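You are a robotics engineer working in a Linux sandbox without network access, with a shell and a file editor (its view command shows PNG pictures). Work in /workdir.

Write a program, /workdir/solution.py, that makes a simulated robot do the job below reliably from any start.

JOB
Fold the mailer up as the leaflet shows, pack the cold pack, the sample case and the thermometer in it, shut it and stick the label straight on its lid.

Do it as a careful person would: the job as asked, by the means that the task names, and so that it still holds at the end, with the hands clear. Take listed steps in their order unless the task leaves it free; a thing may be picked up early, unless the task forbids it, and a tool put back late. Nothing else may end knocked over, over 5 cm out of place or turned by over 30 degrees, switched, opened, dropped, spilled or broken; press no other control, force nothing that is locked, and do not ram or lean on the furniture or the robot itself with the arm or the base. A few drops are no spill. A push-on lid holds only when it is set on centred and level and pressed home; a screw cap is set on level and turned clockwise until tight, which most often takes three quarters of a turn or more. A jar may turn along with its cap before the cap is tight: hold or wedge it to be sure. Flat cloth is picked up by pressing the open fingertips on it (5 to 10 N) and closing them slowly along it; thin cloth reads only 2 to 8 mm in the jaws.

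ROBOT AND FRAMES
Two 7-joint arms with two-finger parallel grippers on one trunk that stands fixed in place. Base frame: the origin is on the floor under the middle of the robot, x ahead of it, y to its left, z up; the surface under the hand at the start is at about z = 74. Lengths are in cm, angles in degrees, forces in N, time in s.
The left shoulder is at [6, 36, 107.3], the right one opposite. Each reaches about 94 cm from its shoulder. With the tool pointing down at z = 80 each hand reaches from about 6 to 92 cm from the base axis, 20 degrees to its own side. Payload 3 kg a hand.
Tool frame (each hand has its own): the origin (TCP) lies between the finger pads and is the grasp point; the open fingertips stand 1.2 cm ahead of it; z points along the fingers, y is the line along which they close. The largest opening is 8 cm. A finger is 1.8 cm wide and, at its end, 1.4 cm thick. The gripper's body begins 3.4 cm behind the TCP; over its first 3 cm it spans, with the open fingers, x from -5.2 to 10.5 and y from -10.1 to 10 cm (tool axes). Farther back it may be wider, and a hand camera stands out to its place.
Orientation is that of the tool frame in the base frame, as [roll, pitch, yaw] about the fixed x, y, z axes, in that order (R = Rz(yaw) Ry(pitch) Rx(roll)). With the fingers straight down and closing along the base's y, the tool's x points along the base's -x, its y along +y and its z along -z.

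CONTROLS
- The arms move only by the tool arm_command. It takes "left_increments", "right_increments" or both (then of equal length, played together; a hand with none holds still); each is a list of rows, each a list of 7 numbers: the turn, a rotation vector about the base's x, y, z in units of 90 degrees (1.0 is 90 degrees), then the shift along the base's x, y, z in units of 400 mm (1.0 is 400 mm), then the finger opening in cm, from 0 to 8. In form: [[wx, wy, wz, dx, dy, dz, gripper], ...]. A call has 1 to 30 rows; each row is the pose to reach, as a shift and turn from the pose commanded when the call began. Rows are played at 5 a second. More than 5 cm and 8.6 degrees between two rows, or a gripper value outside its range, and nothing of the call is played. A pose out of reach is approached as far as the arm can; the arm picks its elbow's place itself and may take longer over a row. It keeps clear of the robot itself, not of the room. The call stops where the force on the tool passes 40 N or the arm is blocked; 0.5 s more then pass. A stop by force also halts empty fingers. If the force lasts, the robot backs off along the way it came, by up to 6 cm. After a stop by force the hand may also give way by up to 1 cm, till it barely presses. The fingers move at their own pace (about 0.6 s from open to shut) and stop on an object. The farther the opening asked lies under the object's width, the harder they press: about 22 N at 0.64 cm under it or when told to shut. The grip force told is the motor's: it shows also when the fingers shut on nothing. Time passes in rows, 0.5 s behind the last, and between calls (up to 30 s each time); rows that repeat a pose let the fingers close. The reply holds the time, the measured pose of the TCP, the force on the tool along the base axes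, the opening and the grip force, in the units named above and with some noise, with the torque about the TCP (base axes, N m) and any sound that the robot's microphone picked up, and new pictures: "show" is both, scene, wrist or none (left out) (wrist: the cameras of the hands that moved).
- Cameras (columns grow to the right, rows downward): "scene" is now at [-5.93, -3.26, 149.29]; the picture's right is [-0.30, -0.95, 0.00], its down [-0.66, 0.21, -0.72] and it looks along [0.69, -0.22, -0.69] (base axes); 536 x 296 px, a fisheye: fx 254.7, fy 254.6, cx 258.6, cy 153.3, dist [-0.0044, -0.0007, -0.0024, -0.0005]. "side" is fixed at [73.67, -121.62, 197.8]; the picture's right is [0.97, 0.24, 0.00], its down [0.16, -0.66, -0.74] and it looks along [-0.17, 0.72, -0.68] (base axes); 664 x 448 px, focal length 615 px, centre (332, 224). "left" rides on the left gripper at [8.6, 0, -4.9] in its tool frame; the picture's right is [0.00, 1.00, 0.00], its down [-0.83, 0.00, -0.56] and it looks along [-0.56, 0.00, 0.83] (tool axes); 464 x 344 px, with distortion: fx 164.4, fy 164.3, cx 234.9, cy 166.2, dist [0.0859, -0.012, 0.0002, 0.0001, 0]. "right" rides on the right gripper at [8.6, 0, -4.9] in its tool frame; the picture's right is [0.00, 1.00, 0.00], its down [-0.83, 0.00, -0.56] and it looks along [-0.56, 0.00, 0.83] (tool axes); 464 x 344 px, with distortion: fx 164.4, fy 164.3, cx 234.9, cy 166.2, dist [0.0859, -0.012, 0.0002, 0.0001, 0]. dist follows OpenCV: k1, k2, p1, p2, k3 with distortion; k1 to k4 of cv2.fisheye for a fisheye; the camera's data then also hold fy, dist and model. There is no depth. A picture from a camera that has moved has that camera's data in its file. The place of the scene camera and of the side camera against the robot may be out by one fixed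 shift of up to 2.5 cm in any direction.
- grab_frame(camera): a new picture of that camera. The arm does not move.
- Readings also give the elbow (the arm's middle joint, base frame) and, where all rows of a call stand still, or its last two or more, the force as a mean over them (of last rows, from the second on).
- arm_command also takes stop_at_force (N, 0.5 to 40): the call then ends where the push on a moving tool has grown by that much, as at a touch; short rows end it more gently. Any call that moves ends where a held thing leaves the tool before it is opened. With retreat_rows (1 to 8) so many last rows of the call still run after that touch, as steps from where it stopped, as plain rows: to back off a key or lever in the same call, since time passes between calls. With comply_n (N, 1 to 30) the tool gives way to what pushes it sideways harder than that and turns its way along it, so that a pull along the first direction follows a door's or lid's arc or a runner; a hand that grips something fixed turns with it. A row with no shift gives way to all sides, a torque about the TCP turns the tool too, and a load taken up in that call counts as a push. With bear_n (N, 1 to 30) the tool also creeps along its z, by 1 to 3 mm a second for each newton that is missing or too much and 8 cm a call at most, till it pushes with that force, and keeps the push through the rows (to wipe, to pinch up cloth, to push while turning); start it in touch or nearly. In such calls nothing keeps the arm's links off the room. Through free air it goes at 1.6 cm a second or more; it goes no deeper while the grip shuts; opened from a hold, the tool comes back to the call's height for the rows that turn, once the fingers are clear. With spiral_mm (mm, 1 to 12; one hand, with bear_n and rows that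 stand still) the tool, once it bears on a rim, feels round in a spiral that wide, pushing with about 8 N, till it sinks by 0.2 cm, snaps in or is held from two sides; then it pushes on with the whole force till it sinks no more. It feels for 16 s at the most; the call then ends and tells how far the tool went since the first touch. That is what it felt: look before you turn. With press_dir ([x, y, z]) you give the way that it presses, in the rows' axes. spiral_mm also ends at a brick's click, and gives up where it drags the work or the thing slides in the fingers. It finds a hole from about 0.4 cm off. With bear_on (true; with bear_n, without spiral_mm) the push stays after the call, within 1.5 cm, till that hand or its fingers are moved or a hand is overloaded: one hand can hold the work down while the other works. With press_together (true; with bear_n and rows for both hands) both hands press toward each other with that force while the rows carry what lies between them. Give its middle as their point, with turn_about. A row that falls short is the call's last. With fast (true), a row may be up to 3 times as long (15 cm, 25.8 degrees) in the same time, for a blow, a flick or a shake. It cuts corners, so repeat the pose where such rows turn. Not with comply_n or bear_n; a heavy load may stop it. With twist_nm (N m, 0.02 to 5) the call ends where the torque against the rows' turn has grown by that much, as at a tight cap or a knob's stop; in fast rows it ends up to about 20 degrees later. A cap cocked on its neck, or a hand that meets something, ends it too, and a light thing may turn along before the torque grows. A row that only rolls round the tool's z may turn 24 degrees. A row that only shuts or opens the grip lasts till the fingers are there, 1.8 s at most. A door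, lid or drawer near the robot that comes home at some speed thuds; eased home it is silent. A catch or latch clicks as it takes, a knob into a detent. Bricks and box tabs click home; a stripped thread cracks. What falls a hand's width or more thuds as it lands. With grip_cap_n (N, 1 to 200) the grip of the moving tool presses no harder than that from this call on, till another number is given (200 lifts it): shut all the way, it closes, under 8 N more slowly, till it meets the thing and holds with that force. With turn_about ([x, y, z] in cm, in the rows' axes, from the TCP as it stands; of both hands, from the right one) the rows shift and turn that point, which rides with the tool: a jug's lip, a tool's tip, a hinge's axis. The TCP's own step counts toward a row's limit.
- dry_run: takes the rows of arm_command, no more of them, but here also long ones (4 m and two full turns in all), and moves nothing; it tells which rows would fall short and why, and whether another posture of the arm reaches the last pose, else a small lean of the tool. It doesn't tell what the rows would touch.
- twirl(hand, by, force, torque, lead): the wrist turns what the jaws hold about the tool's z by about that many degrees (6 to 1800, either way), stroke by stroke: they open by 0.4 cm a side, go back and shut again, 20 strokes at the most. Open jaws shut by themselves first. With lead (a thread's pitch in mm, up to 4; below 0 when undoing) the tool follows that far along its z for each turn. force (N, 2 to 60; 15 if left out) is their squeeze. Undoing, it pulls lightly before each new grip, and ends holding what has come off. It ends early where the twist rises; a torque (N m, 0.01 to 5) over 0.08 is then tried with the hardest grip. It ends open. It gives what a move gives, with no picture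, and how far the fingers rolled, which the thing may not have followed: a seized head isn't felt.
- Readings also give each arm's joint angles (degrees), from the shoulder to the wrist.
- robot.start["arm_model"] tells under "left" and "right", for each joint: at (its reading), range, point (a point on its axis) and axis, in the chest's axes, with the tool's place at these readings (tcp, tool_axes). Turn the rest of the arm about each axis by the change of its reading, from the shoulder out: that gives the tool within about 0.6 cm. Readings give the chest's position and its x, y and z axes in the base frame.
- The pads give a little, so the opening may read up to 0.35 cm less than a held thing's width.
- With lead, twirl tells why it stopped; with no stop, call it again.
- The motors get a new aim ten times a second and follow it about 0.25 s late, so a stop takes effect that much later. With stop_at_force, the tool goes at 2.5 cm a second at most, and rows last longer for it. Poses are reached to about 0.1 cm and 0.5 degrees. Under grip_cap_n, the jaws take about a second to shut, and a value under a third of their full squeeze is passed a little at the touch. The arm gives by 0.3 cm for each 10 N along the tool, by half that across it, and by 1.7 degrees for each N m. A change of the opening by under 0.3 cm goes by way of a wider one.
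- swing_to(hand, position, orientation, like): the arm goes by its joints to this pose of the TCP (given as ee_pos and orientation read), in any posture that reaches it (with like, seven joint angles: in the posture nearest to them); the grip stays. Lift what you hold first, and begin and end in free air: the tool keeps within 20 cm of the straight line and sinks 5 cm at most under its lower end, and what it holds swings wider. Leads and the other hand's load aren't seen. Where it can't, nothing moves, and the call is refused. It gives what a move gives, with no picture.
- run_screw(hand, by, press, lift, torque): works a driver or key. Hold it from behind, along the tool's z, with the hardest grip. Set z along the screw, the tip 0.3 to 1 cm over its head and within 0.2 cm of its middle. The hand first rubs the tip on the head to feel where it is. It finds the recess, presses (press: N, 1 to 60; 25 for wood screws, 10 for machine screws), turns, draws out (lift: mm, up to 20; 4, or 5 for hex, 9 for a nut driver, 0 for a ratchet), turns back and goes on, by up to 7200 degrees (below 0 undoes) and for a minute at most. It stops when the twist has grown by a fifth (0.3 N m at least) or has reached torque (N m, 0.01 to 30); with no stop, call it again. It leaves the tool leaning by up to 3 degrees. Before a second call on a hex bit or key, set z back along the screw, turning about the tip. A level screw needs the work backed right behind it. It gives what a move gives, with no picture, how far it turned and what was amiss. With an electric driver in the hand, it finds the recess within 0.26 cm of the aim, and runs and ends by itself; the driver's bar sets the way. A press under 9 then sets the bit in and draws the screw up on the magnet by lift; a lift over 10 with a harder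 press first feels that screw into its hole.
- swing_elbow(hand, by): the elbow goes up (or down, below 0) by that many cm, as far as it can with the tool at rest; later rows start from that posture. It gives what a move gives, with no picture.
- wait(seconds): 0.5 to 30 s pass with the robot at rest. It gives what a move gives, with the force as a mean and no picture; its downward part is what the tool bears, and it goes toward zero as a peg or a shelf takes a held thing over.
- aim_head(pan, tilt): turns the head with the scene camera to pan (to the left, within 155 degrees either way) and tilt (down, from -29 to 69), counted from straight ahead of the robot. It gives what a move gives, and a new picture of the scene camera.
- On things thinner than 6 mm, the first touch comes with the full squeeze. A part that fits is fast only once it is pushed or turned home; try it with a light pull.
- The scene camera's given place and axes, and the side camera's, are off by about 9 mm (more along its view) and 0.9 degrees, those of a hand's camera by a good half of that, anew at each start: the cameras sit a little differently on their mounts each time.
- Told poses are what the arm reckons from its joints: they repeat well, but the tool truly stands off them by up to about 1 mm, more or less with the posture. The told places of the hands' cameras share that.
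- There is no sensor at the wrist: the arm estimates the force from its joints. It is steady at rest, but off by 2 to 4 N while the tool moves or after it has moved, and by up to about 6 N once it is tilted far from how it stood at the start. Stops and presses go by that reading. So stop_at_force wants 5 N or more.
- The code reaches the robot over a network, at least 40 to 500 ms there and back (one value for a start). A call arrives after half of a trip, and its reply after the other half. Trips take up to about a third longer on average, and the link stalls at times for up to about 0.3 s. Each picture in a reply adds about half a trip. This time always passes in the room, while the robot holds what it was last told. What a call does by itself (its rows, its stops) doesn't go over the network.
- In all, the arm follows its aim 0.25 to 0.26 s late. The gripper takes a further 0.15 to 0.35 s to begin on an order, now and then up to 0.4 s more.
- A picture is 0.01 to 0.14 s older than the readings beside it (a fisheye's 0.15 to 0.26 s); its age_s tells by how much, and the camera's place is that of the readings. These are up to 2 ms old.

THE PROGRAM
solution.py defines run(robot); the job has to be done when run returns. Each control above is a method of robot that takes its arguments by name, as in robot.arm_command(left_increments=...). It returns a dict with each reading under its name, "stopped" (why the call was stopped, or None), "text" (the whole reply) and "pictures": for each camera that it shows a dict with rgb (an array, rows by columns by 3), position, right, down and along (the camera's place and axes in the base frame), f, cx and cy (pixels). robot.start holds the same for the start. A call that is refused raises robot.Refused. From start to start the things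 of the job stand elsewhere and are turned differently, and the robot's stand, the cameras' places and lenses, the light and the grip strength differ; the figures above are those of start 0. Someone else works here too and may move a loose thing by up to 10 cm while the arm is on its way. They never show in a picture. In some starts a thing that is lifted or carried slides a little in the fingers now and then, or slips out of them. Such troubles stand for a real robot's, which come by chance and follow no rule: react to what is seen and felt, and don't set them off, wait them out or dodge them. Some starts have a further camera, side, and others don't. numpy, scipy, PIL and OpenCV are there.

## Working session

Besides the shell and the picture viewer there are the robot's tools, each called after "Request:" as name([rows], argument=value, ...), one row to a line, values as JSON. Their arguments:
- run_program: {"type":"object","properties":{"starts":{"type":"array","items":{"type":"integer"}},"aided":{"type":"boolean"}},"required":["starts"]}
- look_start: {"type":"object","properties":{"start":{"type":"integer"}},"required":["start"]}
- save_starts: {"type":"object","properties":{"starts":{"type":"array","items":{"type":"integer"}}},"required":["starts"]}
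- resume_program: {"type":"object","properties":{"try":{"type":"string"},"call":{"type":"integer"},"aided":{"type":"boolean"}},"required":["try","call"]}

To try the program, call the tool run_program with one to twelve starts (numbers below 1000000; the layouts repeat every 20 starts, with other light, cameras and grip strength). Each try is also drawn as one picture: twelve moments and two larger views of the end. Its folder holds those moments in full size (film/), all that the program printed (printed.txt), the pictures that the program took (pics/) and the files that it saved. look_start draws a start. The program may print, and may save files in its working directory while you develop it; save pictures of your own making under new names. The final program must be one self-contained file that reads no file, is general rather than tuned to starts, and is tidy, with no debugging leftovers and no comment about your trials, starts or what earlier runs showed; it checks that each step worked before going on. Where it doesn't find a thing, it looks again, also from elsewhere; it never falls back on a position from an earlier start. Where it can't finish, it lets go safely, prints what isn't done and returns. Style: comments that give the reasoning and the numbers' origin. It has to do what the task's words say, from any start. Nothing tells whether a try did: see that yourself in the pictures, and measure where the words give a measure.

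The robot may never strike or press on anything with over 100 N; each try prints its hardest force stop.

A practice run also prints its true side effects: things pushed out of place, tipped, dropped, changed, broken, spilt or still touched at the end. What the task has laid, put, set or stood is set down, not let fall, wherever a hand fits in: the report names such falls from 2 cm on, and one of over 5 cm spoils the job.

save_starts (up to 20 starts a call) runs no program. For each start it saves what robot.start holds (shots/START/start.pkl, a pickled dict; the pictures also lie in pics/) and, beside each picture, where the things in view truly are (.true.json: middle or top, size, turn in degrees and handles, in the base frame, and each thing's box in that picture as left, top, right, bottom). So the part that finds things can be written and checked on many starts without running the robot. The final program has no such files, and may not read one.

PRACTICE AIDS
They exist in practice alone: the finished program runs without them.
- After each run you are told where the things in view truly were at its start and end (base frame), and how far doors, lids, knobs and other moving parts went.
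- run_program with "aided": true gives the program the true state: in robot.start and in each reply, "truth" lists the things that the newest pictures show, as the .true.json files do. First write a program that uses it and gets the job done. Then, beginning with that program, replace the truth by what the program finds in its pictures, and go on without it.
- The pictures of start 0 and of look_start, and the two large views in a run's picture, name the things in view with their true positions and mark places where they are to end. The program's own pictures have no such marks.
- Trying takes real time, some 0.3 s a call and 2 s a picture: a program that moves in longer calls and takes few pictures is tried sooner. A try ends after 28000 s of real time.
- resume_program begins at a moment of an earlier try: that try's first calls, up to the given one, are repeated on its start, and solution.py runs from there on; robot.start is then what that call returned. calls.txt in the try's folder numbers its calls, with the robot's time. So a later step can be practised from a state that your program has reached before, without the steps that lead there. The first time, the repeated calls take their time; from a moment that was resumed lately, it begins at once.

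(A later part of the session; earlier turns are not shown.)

Request:
run_program(starts=[140,141,142,145,147,148,152,153,155,156,157,158])

```text
start 140: the program ran to its end; ended at 1167 s after 658 calls; force stops 0; side effects: none; picture: runs/097_start140/film.png
truly, at the start (base frame, cm): mailer middle [49.9, 4.4, 74.1], turned 162.0 degrees; cold pack middle [59.8, 40.0, 74.9], turned -135.0 degrees; mailer inside top [49.7, 4.0, 74.3], turned 162.0 degrees; sample case middle [45.7, 44.7, 75.0], turned -59.0 degrees; thermometer middle [53.7, 23.0, 74.8], turned 170.0 degrees; label middle [50.3, -37.3, 81.5], turned -69.0 degrees; mailer left lid wing middle [55.0, -17.3, 74.1], turned to 0.0 degrees (shut 90.0, open 0.0); mailer left back ear middle [59.2, -8.5, 74.1], turned to 0.0 degrees (shut 90.0, open 0.0); mailer left wall top middle [66.0, -0.8, 74.1], turned to 0.0 degrees (shut 90.0, open 0.0); mailer left outer wall middle [62.7, 0.3, 74.1], turned to 0.0 degrees (shut 90.0, open 0.0); mailer lid middle [44.1, -13.6, 74.1], turned to 0.0 degrees (shut 90.0, open 0.0); mailer left inner wall middle [69.3, -1.8, 74.1], turned to 0.0 degrees (shut 90.0, open 0.0); mailer back wall middle [46.9, -4.7, 74.1], turned to -0.0 degrees (shut 90.0, open 0.0); label feeder middle [53.6, -36.1, 77.7], turned -69.0 degrees; mailer tuck flap middle [41.3, -22.2, 74.1], turned to -0.0 degrees (shut 90.0, open 0.0); mailer leaflet middle [84.7, 1.9, 87.3], turned -91.0 degrees
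truly, at the end (base frame, cm): mailer middle [47.8, -3.7, 74.1], turned -90.0 degrees; cold pack middle [48.1, -8.6, 75.2], turned -90.0 degrees; mailer inside top [48.2, -3.7, 74.3], turned -90.0 degrees; sample case middle [47.9, 0.8, 75.3], turned -91.0 degrees; thermometer middle [48.1, -4.0, 75.1], turned -90.0 degrees; label middle [47.5, -5.1, 80.4], turned -90.0 degrees; label feeder middle [53.6, -36.1, 77.7], turned -69.0 degrees; mailer right wall top middle [47.7, -13.7, 80.5], turned to 88.2 degrees (shut 90.0, open 0.0); mailer right outer wall middle [47.7, -14.0, 77.3], turned to 89.5 degrees (shut 90.0, open 0.0); mailer right lid wing middle [47.9, -12.9, 77.9], turned to 89.1 degrees (shut 90.0, open 0.0); mailer right front ear middle [43.9, -13.6, 77.4], turned to 89.5 degrees (shut 90.0, open 0.0); mailer right inner wall middle [47.7, -13.3, 77.4], turned to 91.2 degrees (shut 90.0, open 0.0); mailer right back ear middle [51.3, -13.7, 77.2], turned to 89.6 degrees (shut 90.0, open 0.0); mailer left wall top middle [47.9, 6.4, 80.5], turned to 84.5 degrees (shut 90.0, open 0.0); mailer left outer wall middle [47.9, 6.7, 77.3], turned to 89.6 degrees (shut 90.0, open 0.0); mailer left front ear middle [44.0, 6.4, 77.4], turned to 89.5 degrees (shut 90.0, open 0.0)
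truly, parts that move: mailer left lid wing turns from 90 (shut) to 0 (open) degrees: 0 at the start, 0 to 161.6 on the way, 89.1 at the end; mailer left back ear turns from 90 (shut) to 0 (open) degrees: 0 at the start, 0 to 168.4 on the way, 89.6 at the end; mailer left wall top turns from 90 (shut) to 0 (open) degrees: 0 at the start, 0 to 98 on the way, 84.5 at the end; mailer left outer wall turns from 90 (shut) to 0 (open) degrees: 0 at the start, -0.1 to 93.5 on the way, 89.6 at the end; mailer lid turns from 90 (shut) to 0 (open) degrees: 0 at the start, -1.3 to 93.1 on the way, 93.1 at the end; mailer left inner wall turns from 90 (shut) to 0 (open) degrees: 0 at the start, 0 to 110.5 on the way, 94.8 at the end; mailer back wall turns from 90 (shut) to 0 (open) degrees: -0 at the start, -0 to 135.8 on the way, 89 at the end; mailer tuck flap turns from 90 (shut) to 0 (open) degrees: -0 at the start, -0.3 to 104.9 on the way, 86.1 at the end

start 141: the program ran to its end; ended at 1051 s after 618 calls; force stops 1, the hardest at 42 N; side effects: none; picture: runs/097_start141/film.png
truly, at the start (base frame, cm): mailer middle [39.5, -2.0, 74.1], turned -118.0 degrees; cold pack middle [60.0, 33.9, 74.9], turned 33.0 degrees; mailer inside top [39.8, -2.2, 74.3], turned -118.0 degrees; sample case middle [40.0, 28.3, 75.0], turned -10.0 degrees; thermometer middle [44.4, 43.6, 74.8], turned 95.0 degrees; label middle [51.1, -34.4, 81.5], turned -114.0 degrees; mailer back wall middle [47.9, -6.5, 74.1], turned to -0.0 degrees (shut 90.0, open 0.0); mailer right outer wall middle [33.1, -13.9, 74.1], turned to 0.0 degrees (shut 90.0, open 0.0); mailer right back ear middle [41.7, -17.8, 74.1], turned to 0.0 degrees (shut 90.0, open 0.0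); mailer front wall middle [31.1, 2.5, 74.1], turned to 0.0 degrees (shut 90.0, open 0.0); mailer right wall top middle [31.4, -17.0, 74.1], turned to 0.0 degrees (shut 90.0, open 0.0); mailer left inner wall middle [49.2, 16.0, 74.1], turned to 0.0 degrees (shut 90.0, open 0.0); mailer right front ear middle [25.1, -8.9, 74.1], turned to -0.0 degrees (shut 90.0, open 0.0); mailer lid middle [56.2, -11.0, 74.1], turned to -0.0 degrees (shut 90.0, open 0.0); mailer left front ear middle [37.3, 13.8, 74.1], turned to -0.0 degrees (shut 90.0, open 0.0); mailer left outer wall middle [45.9, 9.9, 74.1], turned to 0.0 degrees (shut 90.0, open 0.0)
truly, at the end (base frame, cm): mailer middle [47.9, -3.3, 74.1], turned -88.0 degrees; cold pack middle [48.6, -8.3, 75.2], turned 92.0 degrees; mailer inside top [48.3, -3.3, 74.3], turned -88.0 degrees; sample case middle [47.9, 1.3, 75.3], turned -88.0 degrees; thermometer middle [48.3, -3.5, 75.1], turned -87.0 degrees; label middle [47.6, -4.8, 80.4], turned -87.0 degrees; label feeder middle [54.3, -35.8, 77.7], turned -114.0 degrees; mailer right wall top middle [48.2, -13.4, 80.5], turned to 89.9 degrees (shut 90.0, open 0.0); mailer right outer wall middle [48.2, -13.7, 77.3], turned to 89.5 degrees (shut 90.0, open 0.0); mailer right front ear middle [44.4, -13.5, 77.4], turned to 89.5 degrees (shut 90.0, open 0.0); mailer right lid wing middle [48.5, -12.6, 77.9], turned to 89.1 degrees (shut 90.0, open 0.0); mailer right inner wall middle [48.2, -13.0, 77.4], turned to 89.5 degrees (shut 90.0, open 0.0); mailer right back ear middle [51.9, -13.2, 77.3], turned to 89.5 degrees (shut 90.0, open 0.0); mailer left wall top middle [47.6, 6.7, 80.5], turned to 84.0 degrees (shut 90.0, open 0.0); mailer left outer wall middle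 [47.5, 7.0, 77.3], turned to 89.6 degrees (shut 90.0, open 0.0); mailer left lid wing middle [47.9, 5.9, 77.9], turned to 89.1 degrees (shut 90.0, open 0.0)
truly, parts that move: mailer back wall turns from 90 (shut) to 0 (open) degrees: -0 at the start, -0 to 136.1 on the way, 88.2 at the end; mailer right outer wall turns from 90 (shut) to 0 (open) degrees: 0 at the start, -0.8 to 90.4 on the way, 89.5 at the end; mailer right back ear turns from 90 (shut) to 0 (open) degrees: 0 at the start, 0 to 163.4 on the way, 89.5 at the end; mailer front wall turns from 90 (shut) to 0 (open) degrees: 0 at the start, -20.2 to 121.3 on the way, 84.6 at the end; mailer right wall top turns from 90 (shut) to 0 (open) degrees: 0 at the start, -0.1 to 97.4 on the way, 89.9 at the end; mailer left inner wall turns from 90 (shut) to 0 (open) degrees: 0 at the start, 0 to 111.9 on the way, 95.3 at the end; mailer right front ear turns from 90 (shut) to 0 (open) degrees: -0 at the start, -0 to 171.6 on the way, 89.5 at the end; mailer lid turns from 90 (shut) to 0 (open) degrees: -0 at the start, -2.2 to 93.9 on the way, 93.9 at the end
A try to make room for the blank failed: the sample case is not in the fingers.

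start 142: the program ran to its end; ended at 1050 s after 627 calls; force stops 0; side effects: none; picture: runs/097_start142/film.png
truly, at the start (base frame, cm): mailer middle [52.9, -2.4, 74.1], turned -90.0 degrees; cold pack middle [56.8, 33.9, 74.9], turned 95.0 degrees; mailer inside top [53.3, -2.4, 74.3], turned -90.0 degrees; sample case middle [69.3, 25.7, 75.0], turned -29.0 degrees; thermometer middle [67.8, 41.1, 74.8], turned 145.0 degrees; label middle [60.2, -29.9, 81.5], turned -124.0 degrees; mailer front wall middle [43.4, -2.3, 74.1], turned to 0.0 degrees (shut 90.0, open 0.0); mailer right front ear middle [43.4, -15.1, 74.1], turned to -0.0 degrees (shut 90.0, open 0.0); mailer right outer wall middle [52.8, -15.9, 74.1], turned to 0.0 degrees (shut 90.0, open 0.0); mailer right wall top middle [52.8, -19.3, 74.1], turned to 0.0 degrees (shut 90.0, open 0.0); mailer left inner wall middle [53.0, 18.1, 74.1], turned to 0.0 degrees (shut 90.0, open 0.0); mailer back wall middle [62.4, -2.4, 74.1], turned to -0.0 degrees (shut 90.0, open 0.0); mailer right inner wall middle [52.7, -22.8, 74.1], turned to 0.0 degrees (shut 90.0, open 0.0); mailer right back ear middle [62.2, -15.3, 74.1], turned to 0.0 degrees (shut 90.0, open 0.0); mailer left front ear middle [43.6, 10.6, 74.1], turned to -0.0 degrees (shut 90.0, open 0.0); mailer left wall top middle [53.0, 14.6, 74.1], turned to 0.0 degrees (shut 90.0, open 0.0)
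truly, at the end (base frame, cm): mailer middle [47.8, -2.6, 74.1], turned -89.0 degrees; cold pack middle [48.3, -7.5, 75.2], turned 92.0 degrees; mailer inside top [48.2, -2.6, 74.3], turned -89.0 degrees; label middle [47.5, -4.1, 80.4], turned -89.0 degrees; mailer right wall top middle [47.9, -12.6, 80.5], turned to 87.1 degrees (shut 90.0, open 0.0); label feeder middle [63.1, -31.9, 77.7], turned -125.0 degrees; mailer right outer wall middle [47.9, -13.0, 77.3], turned to 89.5 degrees (shut 90.0, open 0.0); mailer right front ear middle [44.1, -12.7, 77.4], turned to 89.5 degrees (shut 90.0, open 0.0); mailer right lid wing middle [48.2, -11.8, 77.9], turned to 89.4 degrees (shut 90.0, open 0.0); mailer right inner wall middle [47.9, -12.3, 77.4], turned to 92.2 degrees (shut 90.0, open 0.0); mailer right back ear middle [51.5, -12.6, 77.2], turned to 89.6 degrees (shut 90.0, open 0.0); mailer left wall top middle [47.6, 7.4, 80.5], turned to 86.1 degrees (shut 90.0, open 0.0); mailer left outer wall middle [47.6, 7.7, 77.3], turned to 89.6 degrees (shut 90.0, open 0.0); mailer left front ear middle [43.7, 7.3, 77.4], turned to 89.5 degrees (shut 90.0, open 0.0); mailer left lid wing middle [47.9, 6.6, 77.9], turned to 89.1 degrees (shut 90.0, open 0.0); mailer left inner wall middle [47.6, 7.0, 77.4], turned to 93.3 degrees (shut 90.0, open 0.0)
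truly, parts that move: mailer front wall turns from 90 (shut) to 0 (open) degrees: 0 at the start, -19.5 to 121.8 on the way, 84.4 at the end; mailer right front ear turns from 90 (shut) to 0 (open) degrees: -0 at the start, -0 to 172 on the way, 89.5 at the end; mailer right outer wall turns from 90 (shut) to 0 (open) degrees: 0 at the start, -5.1 to 90.6 on the way, 89.5 at the end; mailer right wall top turns from 90 (shut) to 0 (open) degrees: 0 at the start, -0.7 to 97.8 on the way, 87.1 at the end; mailer left inner wall turns from 90 (shut) to 0 (open) degrees: 0 at the start, 0 to 110.3 on the way, 93.3 at the end; mailer back wall turns from 90 (shut) to 0 (open) degrees: -0 at the start, -0 to 136 on the way, 88.6 at the end; mailer right inner wall turns from 90 (shut) to 0 (open) degrees: 0 at the start, -0.4 to 110.3 on the way, 92.2 at the end; mailer right back ear turns from 90 (shut) to 0 (open) degrees: 0 at the start, 0 to 164.1 on the way, 89.6 at the end

start 145: the program ran to its end; ended at 1192 s after 593 calls; force stops 5, the hardest at 52 N; side effects: none; picture: runs/097_start145/film.png
truly, at the start (base frame, cm): mailer middle [37.0, -1.4, 74.1], turned -85.0 degrees; cold pack middle [48.1, 35.5, 74.9], turned -144.0 degrees; mailer inside top [37.4, -1.4, 74.3], turned -85.0 degrees; sample case middle [34.5, 32.2, 75.0], turned -101.0 degrees; thermometer middle [57.7, 28.6, 74.8], turned -161.0 degrees; label middle [60.8, -24.7, 81.5], turned -81.0 degrees; mailer back wall middle [46.5, -0.6, 74.1], turned to -0.0 degrees (shut 90.0, open 0.0); mailer right back ear middle [47.4, -13.5, 74.1], turned to 0.0 degrees (shut 90.0, open 0.0); mailer lid middle [55.8, 0.1, 74.1], turned to -0.0 degrees (shut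 90.0, open 0.0); mailer right lid wing middle [56.9, -11.4, 74.1], turned to 0.0 degrees (shut 90.0, open 0.0); mailer right outer wall middle [38.0, -14.9, 74.1], turned to 0.0 degrees (shut 90.0, open 0.0); mailer right wall top middle [38.3, -18.3, 74.1], turned to 0.0 degrees (shut 90.0, open 0.0); mailer tuck flap middle [64.8, 0.8, 74.1], turned to -0.0 degrees (shut 90.0, open 0.0); mailer left back ear middle [45.3, 12.2, 74.1], turned to 0.0 degrees (shut 90.0, open 0.0); mailer left lid wing middle [55.0, 11.6, 74.1], turned to 0.0 degrees (shut 90.0, open 0.0); mailer right inner wall middle [38.6, -21.8, 74.1], turned to 0.0 degrees (shut 90.0, open 0.0)
truly, at the end (base frame, cm): mailer middle [47.6, 0.2, 74.1], turned -92.0 degrees; cold pack middle [61.2, 39.7, 74.9], turned -144.0 degrees; mailer inside top [48.0, 0.2, 74.3], turned -92.0 degrees; sample case middle [73.1, 31.9, 75.0], turned -101.0 degrees; thermometer middle [58.7, 22.1, 74.8], turned -153.0 degrees; label middle [60.8, -24.7, 81.5], turned -81.0 degrees; mailer left inner wall middle [48.1, 14.1, 82.5], turned to 43.9 degrees (shut 90.0, open 0.0); mailer left wall top middle [48.1, 14.8, 79.2], turned to 14.6 degrees (shut 90.0, open 0.0); mailer right lid wing middle [59.5, -11.8, 85.4], turned to -0.2 degrees (shut 90.0, open 0.0); mailer left lid wing middle [60.2, 11.3, 85.4], turned to 0.1 degrees (shut 90.0, open 0.0); mailer right inner wall middle [46.9, -20.2, 74.2], turned to -0.1 degrees (shut 90.0, open 0.0); label feeder middle [64.3, -24.2, 77.7], turned -81.0 degrees; mailer right wall top middle [47.1, -16.8, 74.2], turned to -0.1 degrees (shut 90.0, open 0.0); mailer left outer wall middle [48.0, 12.6, 76.5], turned to 48.6 degrees (shut 90.0, open 0.0); mailer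 right back ear middle [52.6, -10.7, 78.1], turned to 74.4 degrees (shut 90.0, open 0.0); mailer left front ear middle [42.6, 10.2, 78.2], turned to 92.5 degrees (shut 90.0, open 0.0)
truly, parts that move: mailer back wall turns from 90 (shut) to 0 (open) degrees: -0 at the start, -0 to 136.2 on the way, 62.6 at the end; mailer right back ear turns from 90 (shut) to 0 (open) degrees: 0 at the start, 0 to 135.7 on the way, 74.4 at the end; mailer lid turns from 90 (shut) to 0 (open) degrees: -0 at the start, -0 to 1.5 on the way, 0.1 at the end; mailer right lid wing turns from 90 (shut) to 0 (open) degrees: 0 at the start, -0.2 to 0.4 on the way, -0.2 at the end; mailer right outer wall turns from 90 (shut) to 0 (open) degrees: 0 at the start, -2.7 to 0.9 on the way, 0.1 at the end; mailer right wall top turns from 90 (shut) to 0 (open) degrees: 0 at the start, -0.2 to 0 on the way, -0.1 at the end; mailer tuck flap turns from 90 (shut) to 0 (open) degrees: -0 at the start, -0 to 0.1 on the way, 0 at the end; mailer left back ear turns from 90 (shut) to 0 (open) degrees: 0 at the start, 0 to 169.6 on the way, 91.1 at the end
A try to lock the left side failed: the arm stopped: stopped in row 4 (left hand): the force on the tool passed its limit at 52 N (the readings are from after the stop); the commanded pose is now the measured one.
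A try to lock the left side failed: the arm stopped: stopped in row 7 (left hand): the force on the tool passed its limit at 40 N (the readings are from after the stop); the commanded pose is now the measured one.
A try to lock the left side failed: the back panel stands at 65 degrees only.
A try to lock the left side failed: the back panel stands at 63 degrees only.
A try to lock the left side failed: the back panel stands at 65 degrees only.
Not done: lock the left side, fold the right ears, raise the right flap, lock the right side, set the box straight, pack the cold pack, pack the sample case, pack the thermometer, fold the right wing, fold the tuck, fold the left wing, shut the lid, lay the label on, press the label on, take the hands away.

start 147: the program ran to its end; ended at 1140 s after 672 calls; force stops 1, the hardest at 40 N; side effects: none; picture: runs/097_start147/film.png
truly, at the start (base frame, cm): mailer middle [33.6, -3.4, 74.1], turned -101.0 degrees; cold pack middle [55.7, 29.5, 74.9], turned 17.0 degrees; mailer inside top [34.0, -3.5, 74.3], turned -101.0 degrees; sample case middle [29.0, 49.3, 75.0], turned -103.0 degrees; thermometer middle [27.1, 37.9, 74.8], turned 59.0 degrees; label middle [35.1, -34.9, 81.5], turned -88.0 degrees; mailer leaflet middle [79.6, 0.0, 87.3], turned -90.0 degrees; mailer tuck flap middle [61.1, -8.7, 74.1], turned to -0.0 degrees (shut 90.0, open 0.0); mailer lid middle [52.2, -7.0, 74.1], turned to -0.0 degrees (shut 90.0, open 0.0); mailer right lid wing middle [50.2, -18.4, 74.1], turned to 0.0 degrees (shut 90.0, open 0.0); mailer left lid wing middle [54.5, 4.3, 74.1], turned to 0.0 degrees (shut 90.0, open 0.0); mailer back wall middle [43.0, -5.3, 74.1], turned to -0.0 degrees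 (shut 90.0, open 0.0); mailer right back ear middle [40.5, -17.9, 74.1], turned to 0.0 degrees (shut 90.0, open 0.0); mailer left back ear middle [45.3, 7.4, 74.1], turned to 0.0 degrees (shut 90.0, open 0.0); label feeder middle [38.6, -34.8, 77.7], turned -88.0 degrees; mailer left inner wall middle [37.5, 16.6, 74.1], turned to 0.0 degrees (shut 90.0, open 0.0)
truly, at the end (base frame, cm): mailer middle [47.7, -3.6, 74.1], turned -89.0 degrees; cold pack middle [47.6, -8.5, 75.2], turned -89.0 degrees; mailer inside top [48.1, -3.6, 74.3], turned -89.0 degrees; sample case middle [47.8, 1.0, 75.3], turned -90.0 degrees; thermometer middle [47.8, -3.7, 75.1], turned 92.0 degrees; label middle [47.1, -5.0, 80.4], turned -88.0 degrees; label feeder middle [38.6, -34.8, 77.7], turned -88.0 degrees; mailer right wall top middle [47.8, -13.7, 80.5], turned to 87.7 degrees (shut 90.0, open 0.0); mailer right outer wall middle [47.8, -14.0, 77.3], turned to 89.5 degrees (shut 90.0, open 0.0); mailer right lid wing middle [47.9, -12.9, 77.9], turned to 89.1 degrees (shut 90.0, open 0.0); mailer right front ear middle [43.9, -13.7, 77.4], turned to 89.7 degrees (shut 90.0, open 0.0); mailer right inner wall middle [47.8, -13.3, 77.4], turned to 91.6 degrees (shut 90.0, open 0.0); mailer right back ear middle [51.3, -13.6, 77.2], turned to 89.6 degrees (shut 90.0, open 0.0); mailer left wall top middle [47.6, 6.4, 80.5], turned to 85.3 degrees (shut 90.0, open 0.0); mailer left outer wall middle [47.6, 6.7, 77.3], turned to 89.6 degrees (shut 90.0, open 0.0); mailer lid middle [47.9, -3.6, 80.2], turned to 92.8 degrees (shut 90.0, open 0.0)
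truly, parts that move: mailer tuck flap turns from 90 (shut) to 0 (open) degrees: -0 at the start, -0.1 to 106.2 on the way, 86.4 at the end; mailer lid turns from 90 (shut) to 0 (open) degrees: -0 at the start, -2.7 to 93.3 on the way, 92.8 at the end; mailer right lid wing turns from 90 (shut) to 0 (open) degrees: 0 at the start, 0 to 166.7 on the way, 89.1 at the end; mailer left lid wing turns from 90 (shut) to 0 (open) degrees: 0 at the start, 0 to 150.1 on the way, 89.4 at the end; mailer back wall turns from 90 (shut) to 0 (open) degrees: -0 at the start, -0 to 136.3 on the way, 89.3 at the end; mailer right back ear turns from 90 (shut) to 0 (open) degrees: 0 at the start, 0 to 163.7 on the way, 89.6 at the end; mailer left back ear turns from 90 (shut) to 0 (open) degrees: 0 at the start, 0 to 170.5 on the way, 89.6 at the end; mailer left inner wall turns from 90 (shut) to 0 (open) degrees: 0 at the start, 0 to 110.5 on the way, 94 at the end
A try to make room for the blank failed: the cold pack is not in the fingers.

start 148: the program ran to its end; ended at 1339 s after 666 calls; force stops 0; side effects: none; picture: runs/097_start148/film.png
truly, at the start (base frame, cm): mailer middle [37.8, -4.3, 74.1], turned -78.0 degrees; cold pack middle [33.5, 32.3, 74.9], turned 127.0 degrees; mailer inside top [38.2, -4.2, 74.3], turned -78.0 degrees; sample case middle [51.3, 37.5, 75.0], turned -67.0 degrees; thermometer middle [43.9, 47.2, 74.8], turned -26.0 degrees; label middle [60.2, -28.3, 81.5], turned -61.0 degrees; mailer right back ear middle [49.7, -14.9, 74.1], turned to 0.0 degrees (shut 90.0, open 0.0); mailer right lid wing middle [58.9, -11.7, 74.1], turned to 0.0 degrees (shut 90.0, open 0.0); mailer back wall middle [47.2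, -2.3, 74.1], turned to -0.0 degrees (shut 90.0, open 0.0); mailer right outer wall middle [40.6, -17.5, 74.1], turned to 0.0 degrees (shut 90.0, open 0.0); label feeder middle [63.3, -26.5, 77.7], turned -61.0 degrees; mailer lid middle [56.4, -0.4, 74.1], turned to -0.0 degrees (shut 90.0, open 0.0); mailer right wall top middle [41.3, -20.9, 74.1], turned to 0.0 degrees (shut 90.0, open 0.0); mailer right inner wall middle [42.1, -24.3, 74.1], turned to 0.0 degrees (shut 90.0, open 0.0); mailer tuck flap middle [65.2, 1.5, 74.1], turned to -0.0 degrees (shut 90.0, open 0.0); mailer right front ear middle [31.3, -18.8, 74.1], turned to -0.0 degrees (shut 90.0, open 0.0)
truly, at the end (base frame, cm): mailer middle [47.4, -2.4, 74.1], turned -89.0 degrees; cold pack middle [47.8, -7.0, 75.2], turned -90.0 degrees; mailer inside top [47.8, -2.4, 74.3], turned -89.0 degrees; sample case middle [47.7, 2.4, 75.3], turned -90.0 degrees; thermometer middle [47.6, -2.3, 75.1], turned -90.0 degrees; label middle [47.4, -3.9, 80.4], turned -90.0 degrees; mailer right wall top middle [47.6, -12.4, 80.5], turned to 89.6 degrees (shut 90.0, open 0.0); label feeder middle [63.3, -26.5, 77.7], turned -61.0 degrees; mailer right outer wall middle [47.6, -12.7, 77.3], turned to 89.5 degrees (shut 90.0, open 0.0); mailer right lid wing middle [47.8, -11.6, 77.9], turned to 89.1 degrees (shut 90.0, open 0.0); mailer right front ear middle [43.7, -12.4, 77.4], turned to 89.5 degrees (shut 90.0, open 0.0); mailer right inner wall middle [47.6, -12.0, 77.4], turned to 89.7 degrees (shut 90.0, open 0.0); mailer right back ear middle [51.1, -12.3, 77.2], turned to 89.6 degrees (shut 90.0, open 0.0); mailer left wall top middle [47.3, 7.7, 80.5], turned to 85.7 degrees (shut 90.0, open 0.0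); mailer left outer wall middle [47.3, 8.0, 77.3], turned to 89.6 degrees (shut 90.0, open 0.0); mailer left front ear middle [43.5, 7.6, 77.4], turned to 89.5 degrees (shut 90.0, open 0.0)
truly, parts that move: mailer right back ear turns from 90 (shut) to 0 (open) degrees: 0 at the start, 0 to 163.9 on the way, 89.6 at the end; mailer right lid wing turns from 90 (shut) to 0 (open) degrees: 0 at the start, 0 to 165.1 on the way, 89.1 at the end; mailer back wall turns from 90 (shut) to 0 (open) degrees: -0 at the start, -0.1 to 136 on the way, 88.8 at the end; mailer right outer wall turns from 90 (shut) to 0 (open) degrees: 0 at the start, -0.8 to 90.6 on the way, 89.5 at the end; mailer lid turns from 90 (shut) to 0 (open) degrees: -0 at the start, -2.1 to 93.3 on the way, 93.3 at the end; mailer right wall top turns from 90 (shut) to 0 (open) degrees: 0 at the start, -0.1 to 98.6 on the way, 89.6 at the end; mailer right inner wall turns from 90 (shut) to 0 (open) degrees: 0 at the start, 0 to 109.3 on the way, 89.7 at the end; mailer tuck flap turns from 90 (shut) to 0 (open) degrees: -0 at the start, -0.2 to 107.4 on the way, 85.9 at the end

start 152: the program ran to its end; ended at 1178 s after 635 calls; force stops 0; side effects: none; picture: runs/097_start152/film.png
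truly, at the start (base frame, cm): mailer middle [39.2, 4.1, 74.1], turned -113.0 degrees; cold pack middle [48.0, 34.2, 74.9], turned 38.0 degrees; mailer inside top [39.6, 3.9, 74.3], turned -113.0 degrees; sample case middle [38.7, 44.4, 75.0], turned 85.0 degrees; thermometer middle [49.7, 47.3, 74.8], turned 38.0 degrees; label middle [61.5, -30.8, 81.5], turned -80.0 degrees; mailer lid middle [56.7, -3.4, 74.1], turned to -0.0 degrees (shut 90.0, open 0.0); mailer back wall middle [48.0, 0.3, 74.1], turned to -0.0 degrees (shut 90.0, open 0.0); mailer right lid wing middle [52.2, -14.0, 74.1], turned to 0.0 degrees (shut 90.0, open 0.0); mailer tuck flap middle [65.0, -6.9, 74.1], turned to -0.0 degrees (shut 90.0, open 0.0); mailer left lid wing middle [61.3, 7.2, 74.1], turned to 0.0 degrees (shut 90.0, open 0.0); mailer right back ear middle [42.9, -11.4, 74.1], turned to 0.0 degrees (shut 90.0, open 0.0); mailer left back ear middle [53.0, 12.2, 74.1], turned to 0.0 degrees (shut 90.0, open 0.0); mailer right outer wall middle [33.9, -8.3, 74.1], turned to 0.0 degrees (shut 90.0, open 0.0); mailer left outer wall middle [44.6, 16.5, 74.1], turned to 0.0 degrees (shut 90.0, open 0.0); mailer right wall top middle [32.6, -11.5, 74.1], turned to 0.0 degrees (shut 90.0, open 0.0)
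truly, at the end (base frame, cm): mailer middle [47.6, -3.3, 74.1], turned -90.0 degrees; cold pack middle [48.1, -8.1, 75.2], turned 90.0 degrees; mailer inside top [48.0, -3.3, 74.3], turned -90.0 degrees; sample case middle [47.8, 1.5, 75.3], turned -90.0 degrees; thermometer middle [48.1, -3.3, 75.1], turned 89.0 degrees; label middle [47.5, -4.8, 80.4], turned -90.0 degrees; mailer right wall top middle [47.6, -13.3, 80.5], turned to 89.1 degrees (shut 90.0, open 0.0); mailer right outer wall middle [47.6, -13.6, 77.3], turned to 89.5 degrees (shut 90.0, open 0.0); mailer right front ear middle [43.8, -13.3, 77.4], turned to 89.6 degrees (shut 90.0, open 0.0); mailer right lid wing middle [47.9, -12.5, 77.9], turned to 90.7 degrees (shut 90.0, open 0.0); label feeder middle [65.0, -30.1, 77.7], turned -80.0 degrees; mailer right inner wall middle [47.6, -12.9, 77.4], turned to 90.3 degrees (shut 90.0, open 0.0); mailer right back ear middle [51.2, -13.3, 77.2], turned to 89.6 degrees (shut 90.0, open 0.0); mailer left wall top middle [47.5, 6.7, 80.5], turned to 85.6 degrees (shut 90.0, open 0.0); mailer left outer wall middle [47.5, 7.1, 77.3], turned to 89.6 degrees (shut 90.0, open 0.0); mailer left front ear middle [43.7, 6.7, 77.4], turned to 89.5 degrees (shut 90.0, open 0.0)
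truly, parts that move: mailer lid turns from 90 (shut) to 0 (open) degrees: -0 at the start, -1.8 to 93.5 on the way, 93.5 at the end; mailer back wall turns from 90 (shut) to 0 (open) degrees: -0 at the start, -0 to 136 on the way, 88.6 at the end; mailer right lid wing turns from 90 (shut) to 0 (open) degrees: 0 at the start, 0 to 167.6 on the way, 90.7 at the end; mailer tuck flap turns from 90 (shut) to 0 (open) degrees: -0 at the start, -0.1 to 107.2 on the way, 85.7 at the end; mailer left lid wing turns from 90 (shut) to 0 (open) degrees: 0 at the start, 0 to 170.3 on the way, 90.6 at the end; mailer right back ear turns from 90 (shut) to 0 (open) degrees: 0 at the start, 0 to 163.2 on the way, 89.6 at the end; mailer left back ear turns from 90 (shut) to 0 (open) degrees: 0 at the start, 0 to 169.8 on the way, 89.6 at the end; mailer right outer wall turns from 90 (shut) to 0 (open) degrees: 0 at the start, -0.7 to 90.6 on the way, 89.5 at the end

start 153: the program ran to its end; ended at 1132 s after 605 calls; force stops 0; side effects: none; picture: runs/097_start153/film.png
truly, at the start (base frame, cm): mailer middle [43.9, 5.8, 74.1], turned -85.0 degrees; cold pack middle [42.1, 35.6, 74.9], turned 172.0 degrees; mailer inside top [44.3, 5.8, 74.3], turned -85.0 degrees; sample case middle [30.3, 25.2, 75.0], turned 161.0 degrees; thermometer middle [52.5, 39.3, 74.8], turned -133.0 degrees; label middle [47.6, -39.2, 81.5], turned -97.0 degrees; mailer left inner wall middle [42.0, 26.1, 74.1], turned to 0.0 degrees (shut 90.0, open 0.0); mailer left back ear middle [52.1, 19.5, 74.1], turned to 0.0 degrees (shut 90.0, open 0.0); mailer left wall top middle [42.4, 22.7, 74.1], turned to 0.0 degrees (shut 90.0, open 0.0); mailer right outer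 wall middle [45.1, -7.6, 74.1], turned to 0.0 degrees (shut 90.0, open 0.0); mailer left lid wing middle [61.8, 19.0, 74.1], turned to 0.0 degrees (shut 90.0, open 0.0); mailer right back ear middle [54.4, -6.1, 74.1], turned to 0.0 degrees (shut 90.0, open 0.0); mailer right wall top middle [45.4, -11.1, 74.1], turned to 0.0 degrees (shut 90.0, open 0.0); mailer left outer wall middle [42.7, 19.3, 74.1], turned to 0.0 degrees (shut 90.0, open 0.0); mailer right inner wall middle [45.7, -14.5, 74.1], turned to 0.0 degrees (shut 90.0, open 0.0); mailer right front ear middle [35.7, -7.8, 74.1], turned to 0.0 degrees (shut 90.0, open 0.0)
truly, at the end (base frame, cm): mailer middle [48.0, -2.9, 74.1], turned -90.0 degrees; cold pack middle [48.2, -7.8, 75.2], turned 90.0 degrees; mailer inside top [48.4, -2.9, 74.3], turned -90.0 degrees; sample case middle [48.5, 1.7, 75.3], turned -90.0 degrees; thermometer middle [48.5, -3.0, 75.1], turned -89.0 degrees; label middle [48.0, -4.5, 80.4], turned -89.0 degrees; label feeder middle [51.1, -39.6, 77.7], turned -97.0 degrees; mailer right wall top middle [48.1, -12.9, 80.5], turned to 87.1 degrees (shut 90.0, open 0.0); mailer right outer wall middle [48.1, -13.3, 77.3], turned to 89.5 degrees (shut 90.0, open 0.0); mailer right front ear middle [44.2, -13.0, 77.4], turned to 89.6 degrees (shut 90.0, open 0.0); mailer right lid wing middle [48.3, -12.2, 77.9], turned to 89.1 degrees (shut 90.0, open 0.0); mailer right inner wall middle [48.1, -12.6, 77.4], turned to 92.2 degrees (shut 90.0, open 0.0); mailer right back ear middle [51.7, -12.9, 77.2], turned to 89.6 degrees (shut 90.0, open 0.0); mailer left wall top middle [47.9, 7.1, 80.5], turned to 84.4 degrees (shut 90.0, open 0.0); mailer left outer wall middle [47.9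, 7.4, 77.3], turned to 89.6 degrees (shut 90.0, open 0.0); mailer left front ear middle [44.1, 7.1, 77.4], turned to 89.5 degrees (shut 90.0, open 0.0)
truly, parts that move: mailer left inner wall turns from 90 (shut) to 0 (open) degrees: 0 at the start, 0 to 111.2 on the way, 94.9 at the end; mailer left back ear turns from 90 (shut) to 0 (open) degrees: 0 at the start, 0 to 169.3 on the way, 89.6 at the end; mailer left wall top turns from 90 (shut) to 0 (open) degrees: 0 at the start, 0 to 97.9 on the way, 84.4 at the end; mailer right outer wall turns from 90 (shut) to 0 (open) degrees: 0 at the start, -0.7 to 90.7 on the way, 89.5 at the end; mailer left lid wing turns from 90 (shut) to 0 (open) degrees: 0 at the start, 0 to 165.6 on the way, 90.3 at the end; mailer right back ear turns from 90 (shut) to 0 (open) degrees: 0 at the start, 0 to 163.5 on the way, 89.6 at the end; mailer right wall top turns from 90 (shut) to 0 (open) degrees: 0 at the start, -0.1 to 98.2 on the way, 87.1 at the end; mailer left outer wall turns from 90 (shut) to 0 (open) degrees: 0 at the start, -0.7 to 93.4 on the way, 89.6 at the end

start 155: the program ran to its end; ended at 1069 s after 619 calls; force stops 1, the hardest at 40 N; side effects: none; picture: runs/097_start155/film.png
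truly, at the start (base frame, cm): mailer middle [43.1, 4.5, 74.1], turned -105.0 degrees; cold pack middle [59.8, 37.4, 74.9], turned 39.0 degrees; mailer inside top [43.5, 4.4, 74.3], turned -105.0 degrees; sample case middle [64.6, 23.7, 75.0], turned -110.0 degrees; thermometer middle [41.9, 34.2, 74.8], turned -122.0 degrees; label middle [47.5, -34.5, 81.5], turned -84.0 degrees; mailer right lid wing middle [58.6, -11.5, 74.1], turned to 0.0 degrees (shut 90.0, open 0.0); mailer right back ear middle [49.0, -10.4, 74.1], turned to 0.0 degrees (shut 90.0, open 0.0); label feeder middle [51.0, -34.1, 77.7], turned -84.0 degrees; mailer left inner wall middle [48.2, 24.2, 74.1], turned to 0.0 degrees (shut 90.0, open 0.0); mailer lid middle [61.4, -0.3, 74.1], turned to -0.0 degrees (shut 90.0, open 0.0); mailer tuck flap middle [70.2, -2.6, 74.1], turned to -0.0 degrees (shut 90.0, open 0.0); mailer left wall top middle [47.4, 20.9, 74.1], turned to 0.0 degrees (shut 90.0, open 0.0); mailer back wall middle [52.3, 2.1, 74.1], turned to -0.0 degrees (shut 90.0, open 0.0); mailer leaflet middle [84.6, 0.0, 87.3], turned -90.0 degrees; mailer right wall top middle [38.8, -12.0, 74.1], turned to 0.0 degrees (shut 90.0, open 0.0)
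truly, at the end (base frame, cm): mailer middle [47.7, -3.2, 74.1], turned -89.0 degrees; cold pack middle [48.2, -8.1, 75.2], turned 91.0 degrees; mailer inside top [48.1, -3.2, 74.3], turned -89.0 degrees; sample case middle [48.0, 1.5, 75.3], turned 90.0 degrees; thermometer middle [47.8, -3.4, 75.1], turned -88.0 degrees; label middle [47.2, -4.8, 80.4], turned -89.0 degrees; label feeder middle [51.1, -34.1, 77.7], turned -84.0 degrees; mailer right wall top middle [47.8, -13.2, 80.5], turned to 88.8 degrees (shut 90.0, open 0.0); mailer right outer wall middle [47.8, -13.6, 77.3], turned to 89.5 degrees (shut 90.0, open 0.0); mailer right lid wing middle [48.0, -12.5, 77.9], turned to 89.1 degrees (shut 90.0, open 0.0); mailer right front ear middle [43.9, -13.3, 77.4], turned to 89.6 degrees (shut 90.0, open 0.0); mailer right inner wall middle [47.8, -12.9, 77.4], turned to 90.5 degrees (shut 90.0, open 0.0); mailer right back ear middle [51.3, -13.2, 77.2], turned to 89.6 degrees (shut 90.0, open 0.0); mailer left wall top middle [47.5, 6.8, 80.5], turned to 84.6 degrees (shut 90.0, open 0.0); mailer left outer wall middle [47.5, 7.1, 77.3], turned to 89.6 degrees (shut 90.0, open 0.0); mailer left front ear middle [43.7, 6.7, 77.4], turned to 89.5 degrees (shut 90.0, open 0.0)
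truly, parts that move: mailer right lid wing turns from 90 (shut) to 0 (open) degrees: 0 at the start, 0 to 167.3 on the way, 89.1 at the end; mailer right back ear turns from 90 (shut) to 0 (open) degrees: 0 at the start, 0 to 163.9 on the way, 89.6 at the end; mailer left inner wall turns from 90 (shut) to 0 (open) degrees: 0 at the start, 0 to 110.2 on the way, 94.8 at the end; mailer lid turns from 90 (shut) to 0 (open) degrees: -0 at the start, -1.9 to 93 on the way, 93 at the end; mailer tuck flap turns from 90 (shut) to 0 (open) degrees: -0 at the start, -0.4 to 107.8 on the way, 86.2 at the end; mailer left wall top turns from 90 (shut) to 0 (open) degrees: 0 at the start, 0 to 98.4 on the way, 84.6 at the end; mailer back wall turns from 90 (shut) to 0 (open) degrees: -0 at the start, -0 to 136.1 on the way, 89.1 at the end; mailer right wall top turns from 90 (shut) to 0 (open) degrees: 0 at the start, -0.1 to 98.9 on the way, 88.8 at the end
A try to make room for the blank failed: the sample case is not in the fingers.

start 156: the program ran to its end; ended at 1366 s after 713 calls; force stops 0; side effects: none; picture: runs/097_start156/film.png
truly, at the start (base frame, cm): mailer middle [37.5, -0.7, 74.1], turned -99.0 degrees; cold pack middle [47.4, 38.6, 74.9], turned 95.0 degrees; mailer inside top [37.9, -0.8, 74.3], turned -99.0 degrees; sample case middle [30.0, 33.9, 75.0], turned 149.0 degrees; thermometer middle [27.8, 22.0, 74.8], turned 90.0 degrees; label middle [32.4, -32.3, 81.5], turned -129.0 degrees; mailer back wall middle [47.0, -2.2, 74.1], turned to -0.0 degrees (shut 90.0, open 0.0); mailer lid middle [56.3, -3.6, 74.1], turned to -0.0 degrees (shut 90.0, open 0.0); mailer right back ear middle [44.9, -14.9, 74.1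], turned to 0.0 degrees (shut 90.0, open 0.0); mailer left inner wall middle [40.7, 19.5, 74.1], turned to 0.0 degrees (shut 90.0, open 0.0); mailer right lid wing middle [54.6, -15.1, 74.1], turned to 0.0 degrees (shut 90.0, open 0.0); mailer left wall top middle [40.2, 16.1, 74.1], turned to 0.0 degrees (shut 90.0, open 0.0); mailer left back ear middle [48.8, 10.6, 74.1], turned to 0.0 degrees (shut 90.0, open 0.0); mailer left lid wing middle [58.2, 7.8, 74.1], turned to 0.0 degrees (shut 90.0, open 0.0); mailer right outer wall middle [35.5, -14.0, 74.1], turned to 0.0 degrees (shut 90.0, open 0.0); mailer tuck flap middle [65.2, -5.0, 74.1], turned to -0.0 degrees (shut 90.0, open 0.0)
truly, at the end (base frame, cm): mailer middle [47.5, -3.1, 74.1], turned -89.0 degrees; cold pack middle [47.7, -7.7, 75.2], turned 90.0 degrees; mailer inside top [47.9, -3.1, 74.3], turned -89.0 degrees; sample case middle [47.8, 1.6, 75.3], turned 89.0 degrees; thermometer middle [48.1, -3.1, 75.1], turned -90.0 degrees; label middle [47.4, -4.6, 80.4], turned -89.0 degrees; label feeder middle [35.2, -34.6, 77.7], turned -129.0 degrees; mailer right wall top middle [47.6, -13.1, 80.5], turned to 87.4 degrees (shut 90.0, open 0.0); mailer right outer wall middle [47.6, -13.5, 77.3], turned to 89.5 degrees (shut 90.0, open 0.0); mailer right front ear middle [43.8, -13.2, 77.4], turned to 89.5 degrees (shut 90.0, open 0.0); mailer right lid wing middle [47.9, -12.3, 77.9], turned to 90.2 degrees (shut 90.0, open 0.0); mailer right inner wall middle [47.6, -12.7, 77.4], turned to 91.9 degrees (shut 90.0, open 0.0); mailer right back ear middle [51.3, -13.1, 77.3], turned to 89.5 degrees (shut 90.0, open 0.0); mailer left wall top middle [47.4, 6.9, 80.5], turned to 84.3 degrees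 (shut 90.0, open 0.0); mailer left outer wall middle [47.4, 7.2, 77.3], turned to 89.6 degrees (shut 90.0, open 0.0); mailer left front ear middle [43.6, 6.9, 77.4], turned to 89.5 degrees (shut 90.0, open 0.0)
truly, parts that move: mailer back wall turns from 90 (shut) to 0 (open) degrees: -0 at the start, -0.1 to 136.2 on the way, 88.4 at the end; mailer lid turns from 90 (shut) to 0 (open) degrees: -0 at the start, -2.6 to 93.7 on the way, 93.7 at the end; mailer right back ear turns from 90 (shut) to 0 (open) degrees: 0 at the start, 0 to 163.6 on the way, 89.5 at the end; mailer left inner wall turns from 90 (shut) to 0 (open) degrees: 0 at the start, 0 to 113.8 on the way, 95 at the end; mailer right lid wing turns from 90 (shut) to 0 (open) degrees: 0 at the start, 0 to 169.2 on the way, 90.2 at the end; mailer left wall top turns from 90 (shut) to 0 (open) degrees: 0 at the start, 0 to 98.6 on the way, 84.3 at the end; mailer left back ear turns from 90 (shut) to 0 (open) degrees: 0 at the start, 0 to 170.8 on the way, 89.6 at the end; mailer left lid wing turns from 90 (shut) to 0 (open) degrees: 0 at the start, -0.5 to 169.6 on the way, 90.9 at the end
A try to make room for the blank failed: the fingers met nothing.
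A try to fold the front wall failed: a pose is out of reach.

start 157: the program ran to its end; ended at 1060 s after 622 calls; force stops 1, the hardest at 40 N; side effects: none; picture: runs/097_start157/film.png
truly, at the start (base frame, cm): mailer middle [47.5, -1.2, 74.1], turned -70.0 degrees; cold pack middle [67.7, 24.8, 74.9], turned 178.0 degrees; mailer inside top [47.8, -1.1, 74.3], turned -70.0 degrees; sample case middle [53.7, 24.8, 75.0], turned 3.0 degrees; thermometer middle [58.0, 44.5, 74.8], turned -56.0 degrees; label middle [53.7, -39.0, 81.5], turned -79.0 degrees; mailer right outer wall middle [52.0, -14.0, 74.1], turned to 0.0 degrees (shut 90.0, open 0.0); mailer right wall top middle [53.1, -17.2, 74.1], turned to 0.0 degrees (shut 90.0, open 0.0); mailer right back ear middle [60.6, -10.2, 74.1], turned to 0.0 degrees (shut 90.0, open 0.0); mailer right inner wall middle [54.3, -20.5, 74.1], turned to 0.0 degrees (shut 90.0, open 0.0); mailer left lid wing middle [61.6, 16.0, 74.1], turned to 0.0 degrees (shut 90.0, open 0.0); mailer left back ear middle [52.0, 14.0, 74.1], turned to 0.0 degrees (shut 90.0, open 0.0); mailer right front ear middle [42.9, -16.5, 74.1], turned to -0.0 degrees (shut 90.0, open 0.0); mailer left inner wall middle [40.6, 18.0, 74.1], turned to 0.0 degrees (shut 90.0, open 0.0); mailer back wall middle [56.5, 2.0, 74.1], turned to -0.0 degrees (shut 90.0, open 0.0); mailer right lid wing middle [69.3, -5.7, 74.1], turned to 0.0 degrees (shut 90.0, open 0.0)
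truly, at the end (base frame, cm): mailer middle [47.8, -3.2, 74.1], turned -90.0 degrees; mailer inside top [48.2, -3.2, 74.3], turned -90.0 degrees; sample case middle [47.8, 1.6, 75.3], turned -90.0 degrees; label middle [47.7, -4.8, 80.4], turned -90.0 degrees; label feeder middle [57.2, -38.3, 77.7], turned -79.0 degrees; mailer right wall top middle [47.7, -13.2, 80.5], turned to 87.5 degrees (shut 90.0, open 0.0); mailer right outer wall middle [47.7, -13.6, 77.3], turned to 89.5 degrees (shut 90.0, open 0.0); mailer right lid wing middle [48.0, -12.4, 77.9], turned to 89.1 degrees (shut 90.0, open 0.0); mailer right front ear middle [43.9, -13.2, 77.4], turned to 89.5 degrees (shut 90.0, open 0.0); mailer right inner wall middle [47.7, -12.8, 77.4], turned to 91.8 degrees (shut 90.0, open 0.0); mailer right back ear middle [51.3, -13.2, 77.2], turned to 89.6 degrees (shut 90.0, open 0.0); mailer left wall top middle [47.8, 6.8, 80.5], turned to 83.6 degrees (shut 90.0, open 0.0); mailer left outer wall middle [47.8, 7.2, 77.3], turned to 89.6 degrees (shut 90.0, open 0.0); mailer left front ear middle [43.9, 6.8, 77.4], turned to 89.5 degrees (shut 90.0, open 0.0); mailer left lid wing middle [48.0, 6.0, 77.9], turned to 89.1 degrees (shut 90.0, open 0.0); mailer left inner wall middle [47.8, 6.4, 77.4], turned to 95.7 degrees (shut 90.0, open 0.0)
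truly, parts that move: mailer right outer wall turns from 90 (shut) to 0 (open) degrees: 0 at the start, -0.8 to 90.4 on the way, 89.5 at the end; mailer right wall top turns from 90 (shut) to 0 (open) degrees: 0 at the start, -0.1 to 95.2 on the way, 87.5 at the end; mailer right back ear turns from 90 (shut) to 0 (open) degrees: 0 at the start, 0 to 164 on the way, 89.6 at the end; mailer right inner wall turns from 90 (shut) to 0 (open) degrees: 0 at the start, -0.1 to 115.1 on the way, 91.8 at the end; mailer left lid wing turns from 90 (shut) to 0 (open) degrees: 0 at the start, 0 to 165 on the way, 89.1 at the end; mailer left back ear turns from 90 (shut) to 0 (open) degrees: 0 at the start, 0 to 170.1 on the way, 89.6 at the end; mailer right front ear turns from 90 (shut) to 0 (open) degrees: -0 at the start, -0 to 171.7 on the way, 89.5 at the end; mailer left inner wall turns from 90 (shut) to 0 (open) degrees: 0 at the start, 0 to 112 on the way, 95.7 at the end

start 158: the program ran to its end; ended at 1207 s after 652 calls; force stops 0; side effects: none; picture: runs/097_start158/film.png
truly, at the start (base frame, cm): mailer middle [39.9, 3.3, 74.1], turned -88.0 degrees; cold pack middle [38.3, 47.2, 74.9], turned 113.0 degrees; mailer inside top [40.3, 3.3, 74.3], turned -88.0 degrees; sample case middle [56.4, 30.3, 75.0], turned 134.0 degrees; thermometer middle [36.6, 33.5, 74.8], turned 62.0 degrees; label middle [60.3, -27.2, 81.5], turned -114.0 degrees; mailer right back ear middle [49.8, -9.1, 74.1], turned to 0.0 degrees (shut 90.0, open 0.0); mailer back wall middle [49.5, 3.7, 74.1], turned to -0.0 degrees (shut 90.0, open 0.0); mailer right outer wall middle [40.5, -10.2, 74.1], turned to 0.0 degrees (shut 90.0, open 0.0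); mailer right lid wing middle [59.4, -7.4, 74.1], turned to 0.0 degrees (shut 90.0, open 0.0); mailer right wall top middle [40.6, -13.7, 74.1], turned to 0.0 degrees (shut 90.0, open 0.0); mailer lid middle [58.8, 4.1, 74.1], turned to 0.0 degrees (shut 90.0, open 0.0); mailer right inner wall middle [40.8, -17.1, 74.1], turned to 0.0 degrees (shut 90.0, open 0.0); mailer right front ear middle [31.0, -9.9, 74.1], turned to -0.0 degrees (shut 90.0, open 0.0); mailer front wall middle [30.4, 2.9, 74.1], turned to 0.0 degrees (shut 90.0, open 0.0); mailer left back ear middle [48.8, 16.6, 74.1], turned to 0.0 degrees (shut 90.0, open 0.0)
truly, at the end (base frame, cm): mailer middle [47.7, -2.5, 74.1], turned -90.0 degrees; cold pack middle [47.7, -7.2, 75.2], turned 90.0 degrees; mailer inside top [48.1, -2.5, 74.3], turned -90.0 degrees; sample case middle [47.7, 2.3, 75.3], turned -90.0 degrees; thermometer middle [48.0, -2.5, 75.1], turned 91.0 degrees; label middle [47.3, -4.1, 80.4], turned -89.0 degrees; mailer right wall top middle [47.7, -12.5, 80.5], turned to 88.1 degrees (shut 90.0, open 0.0); label feeder middle [63.6, -28.6, 77.7], turned -114.0 degrees; mailer right outer wall middle [47.7, -12.8, 77.3], turned to 89.5 degrees (shut 90.0, open 0.0); mailer right lid wing middle [48.0, -11.7, 77.9], turned to 89.1 degrees (shut 90.0, open 0.0); mailer right front ear middle [43.9, -12.5, 77.4], turned to 89.6 degrees (shut 90.0, open 0.0); mailer right inner wall middle [47.7, -12.1, 77.4], turned to 91.2 degrees (shut 90.0, open 0.0); mailer right back ear middle [51.3, -12.5, 77.2], turned to 89.5 degrees (shut 90.0, open 0.0); mailer left wall top middle [47.6, 7.6, 80.5], turned to 85.3 degrees (shut 90.0, open 0.0); mailer left outer wall middle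 [47.6, 7.9, 77.3], turned to 89.6 degrees (shut 90.0, open 0.0); mailer left front ear middle [43.8, 7.5, 77.4], turned to 89.5 degrees (shut 90.0, open 0.0)
truly, parts that move: mailer right back ear turns from 90 (shut) to 0 (open) degrees: 0 at the start, 0 to 163.8 on the way, 89.5 at the end; mailer back wall turns from 90 (shut) to 0 (open) degrees: -0 at the start, -0.1 to 136.1 on the way, 88.4 at the end; mailer right outer wall turns from 90 (shut) to 0 (open) degrees: 0 at the start, -0.9 to 90.6 on the way, 89.5 at the end; mailer right lid wing turns from 90 (shut) to 0 (open) degrees: 0 at the start, 0 to 165.4 on the way, 89.1 at the end; mailer right wall top turns from 90 (shut) to 0 (open) degrees: 0 at the start, 0 to 98.7 on the way, 88.1 at the end; mailer lid turns from 90 (shut) to 0 (open) degrees: 0 at the start, -1.3 to 93.7 on the way, 93.7 at the end; mailer right inner wall turns from 90 (shut) to 0 (open) degrees: 0 at the start, 0 to 109.7 on the way, 91.2 at the end; mailer right front ear turns from 90 (shut) to 0 (open) degrees: -0 at the start, -0 to 171.9 on the way, 89.6 at the end
A try to pack the sample case failed: the sample case is not in the fingers.
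```

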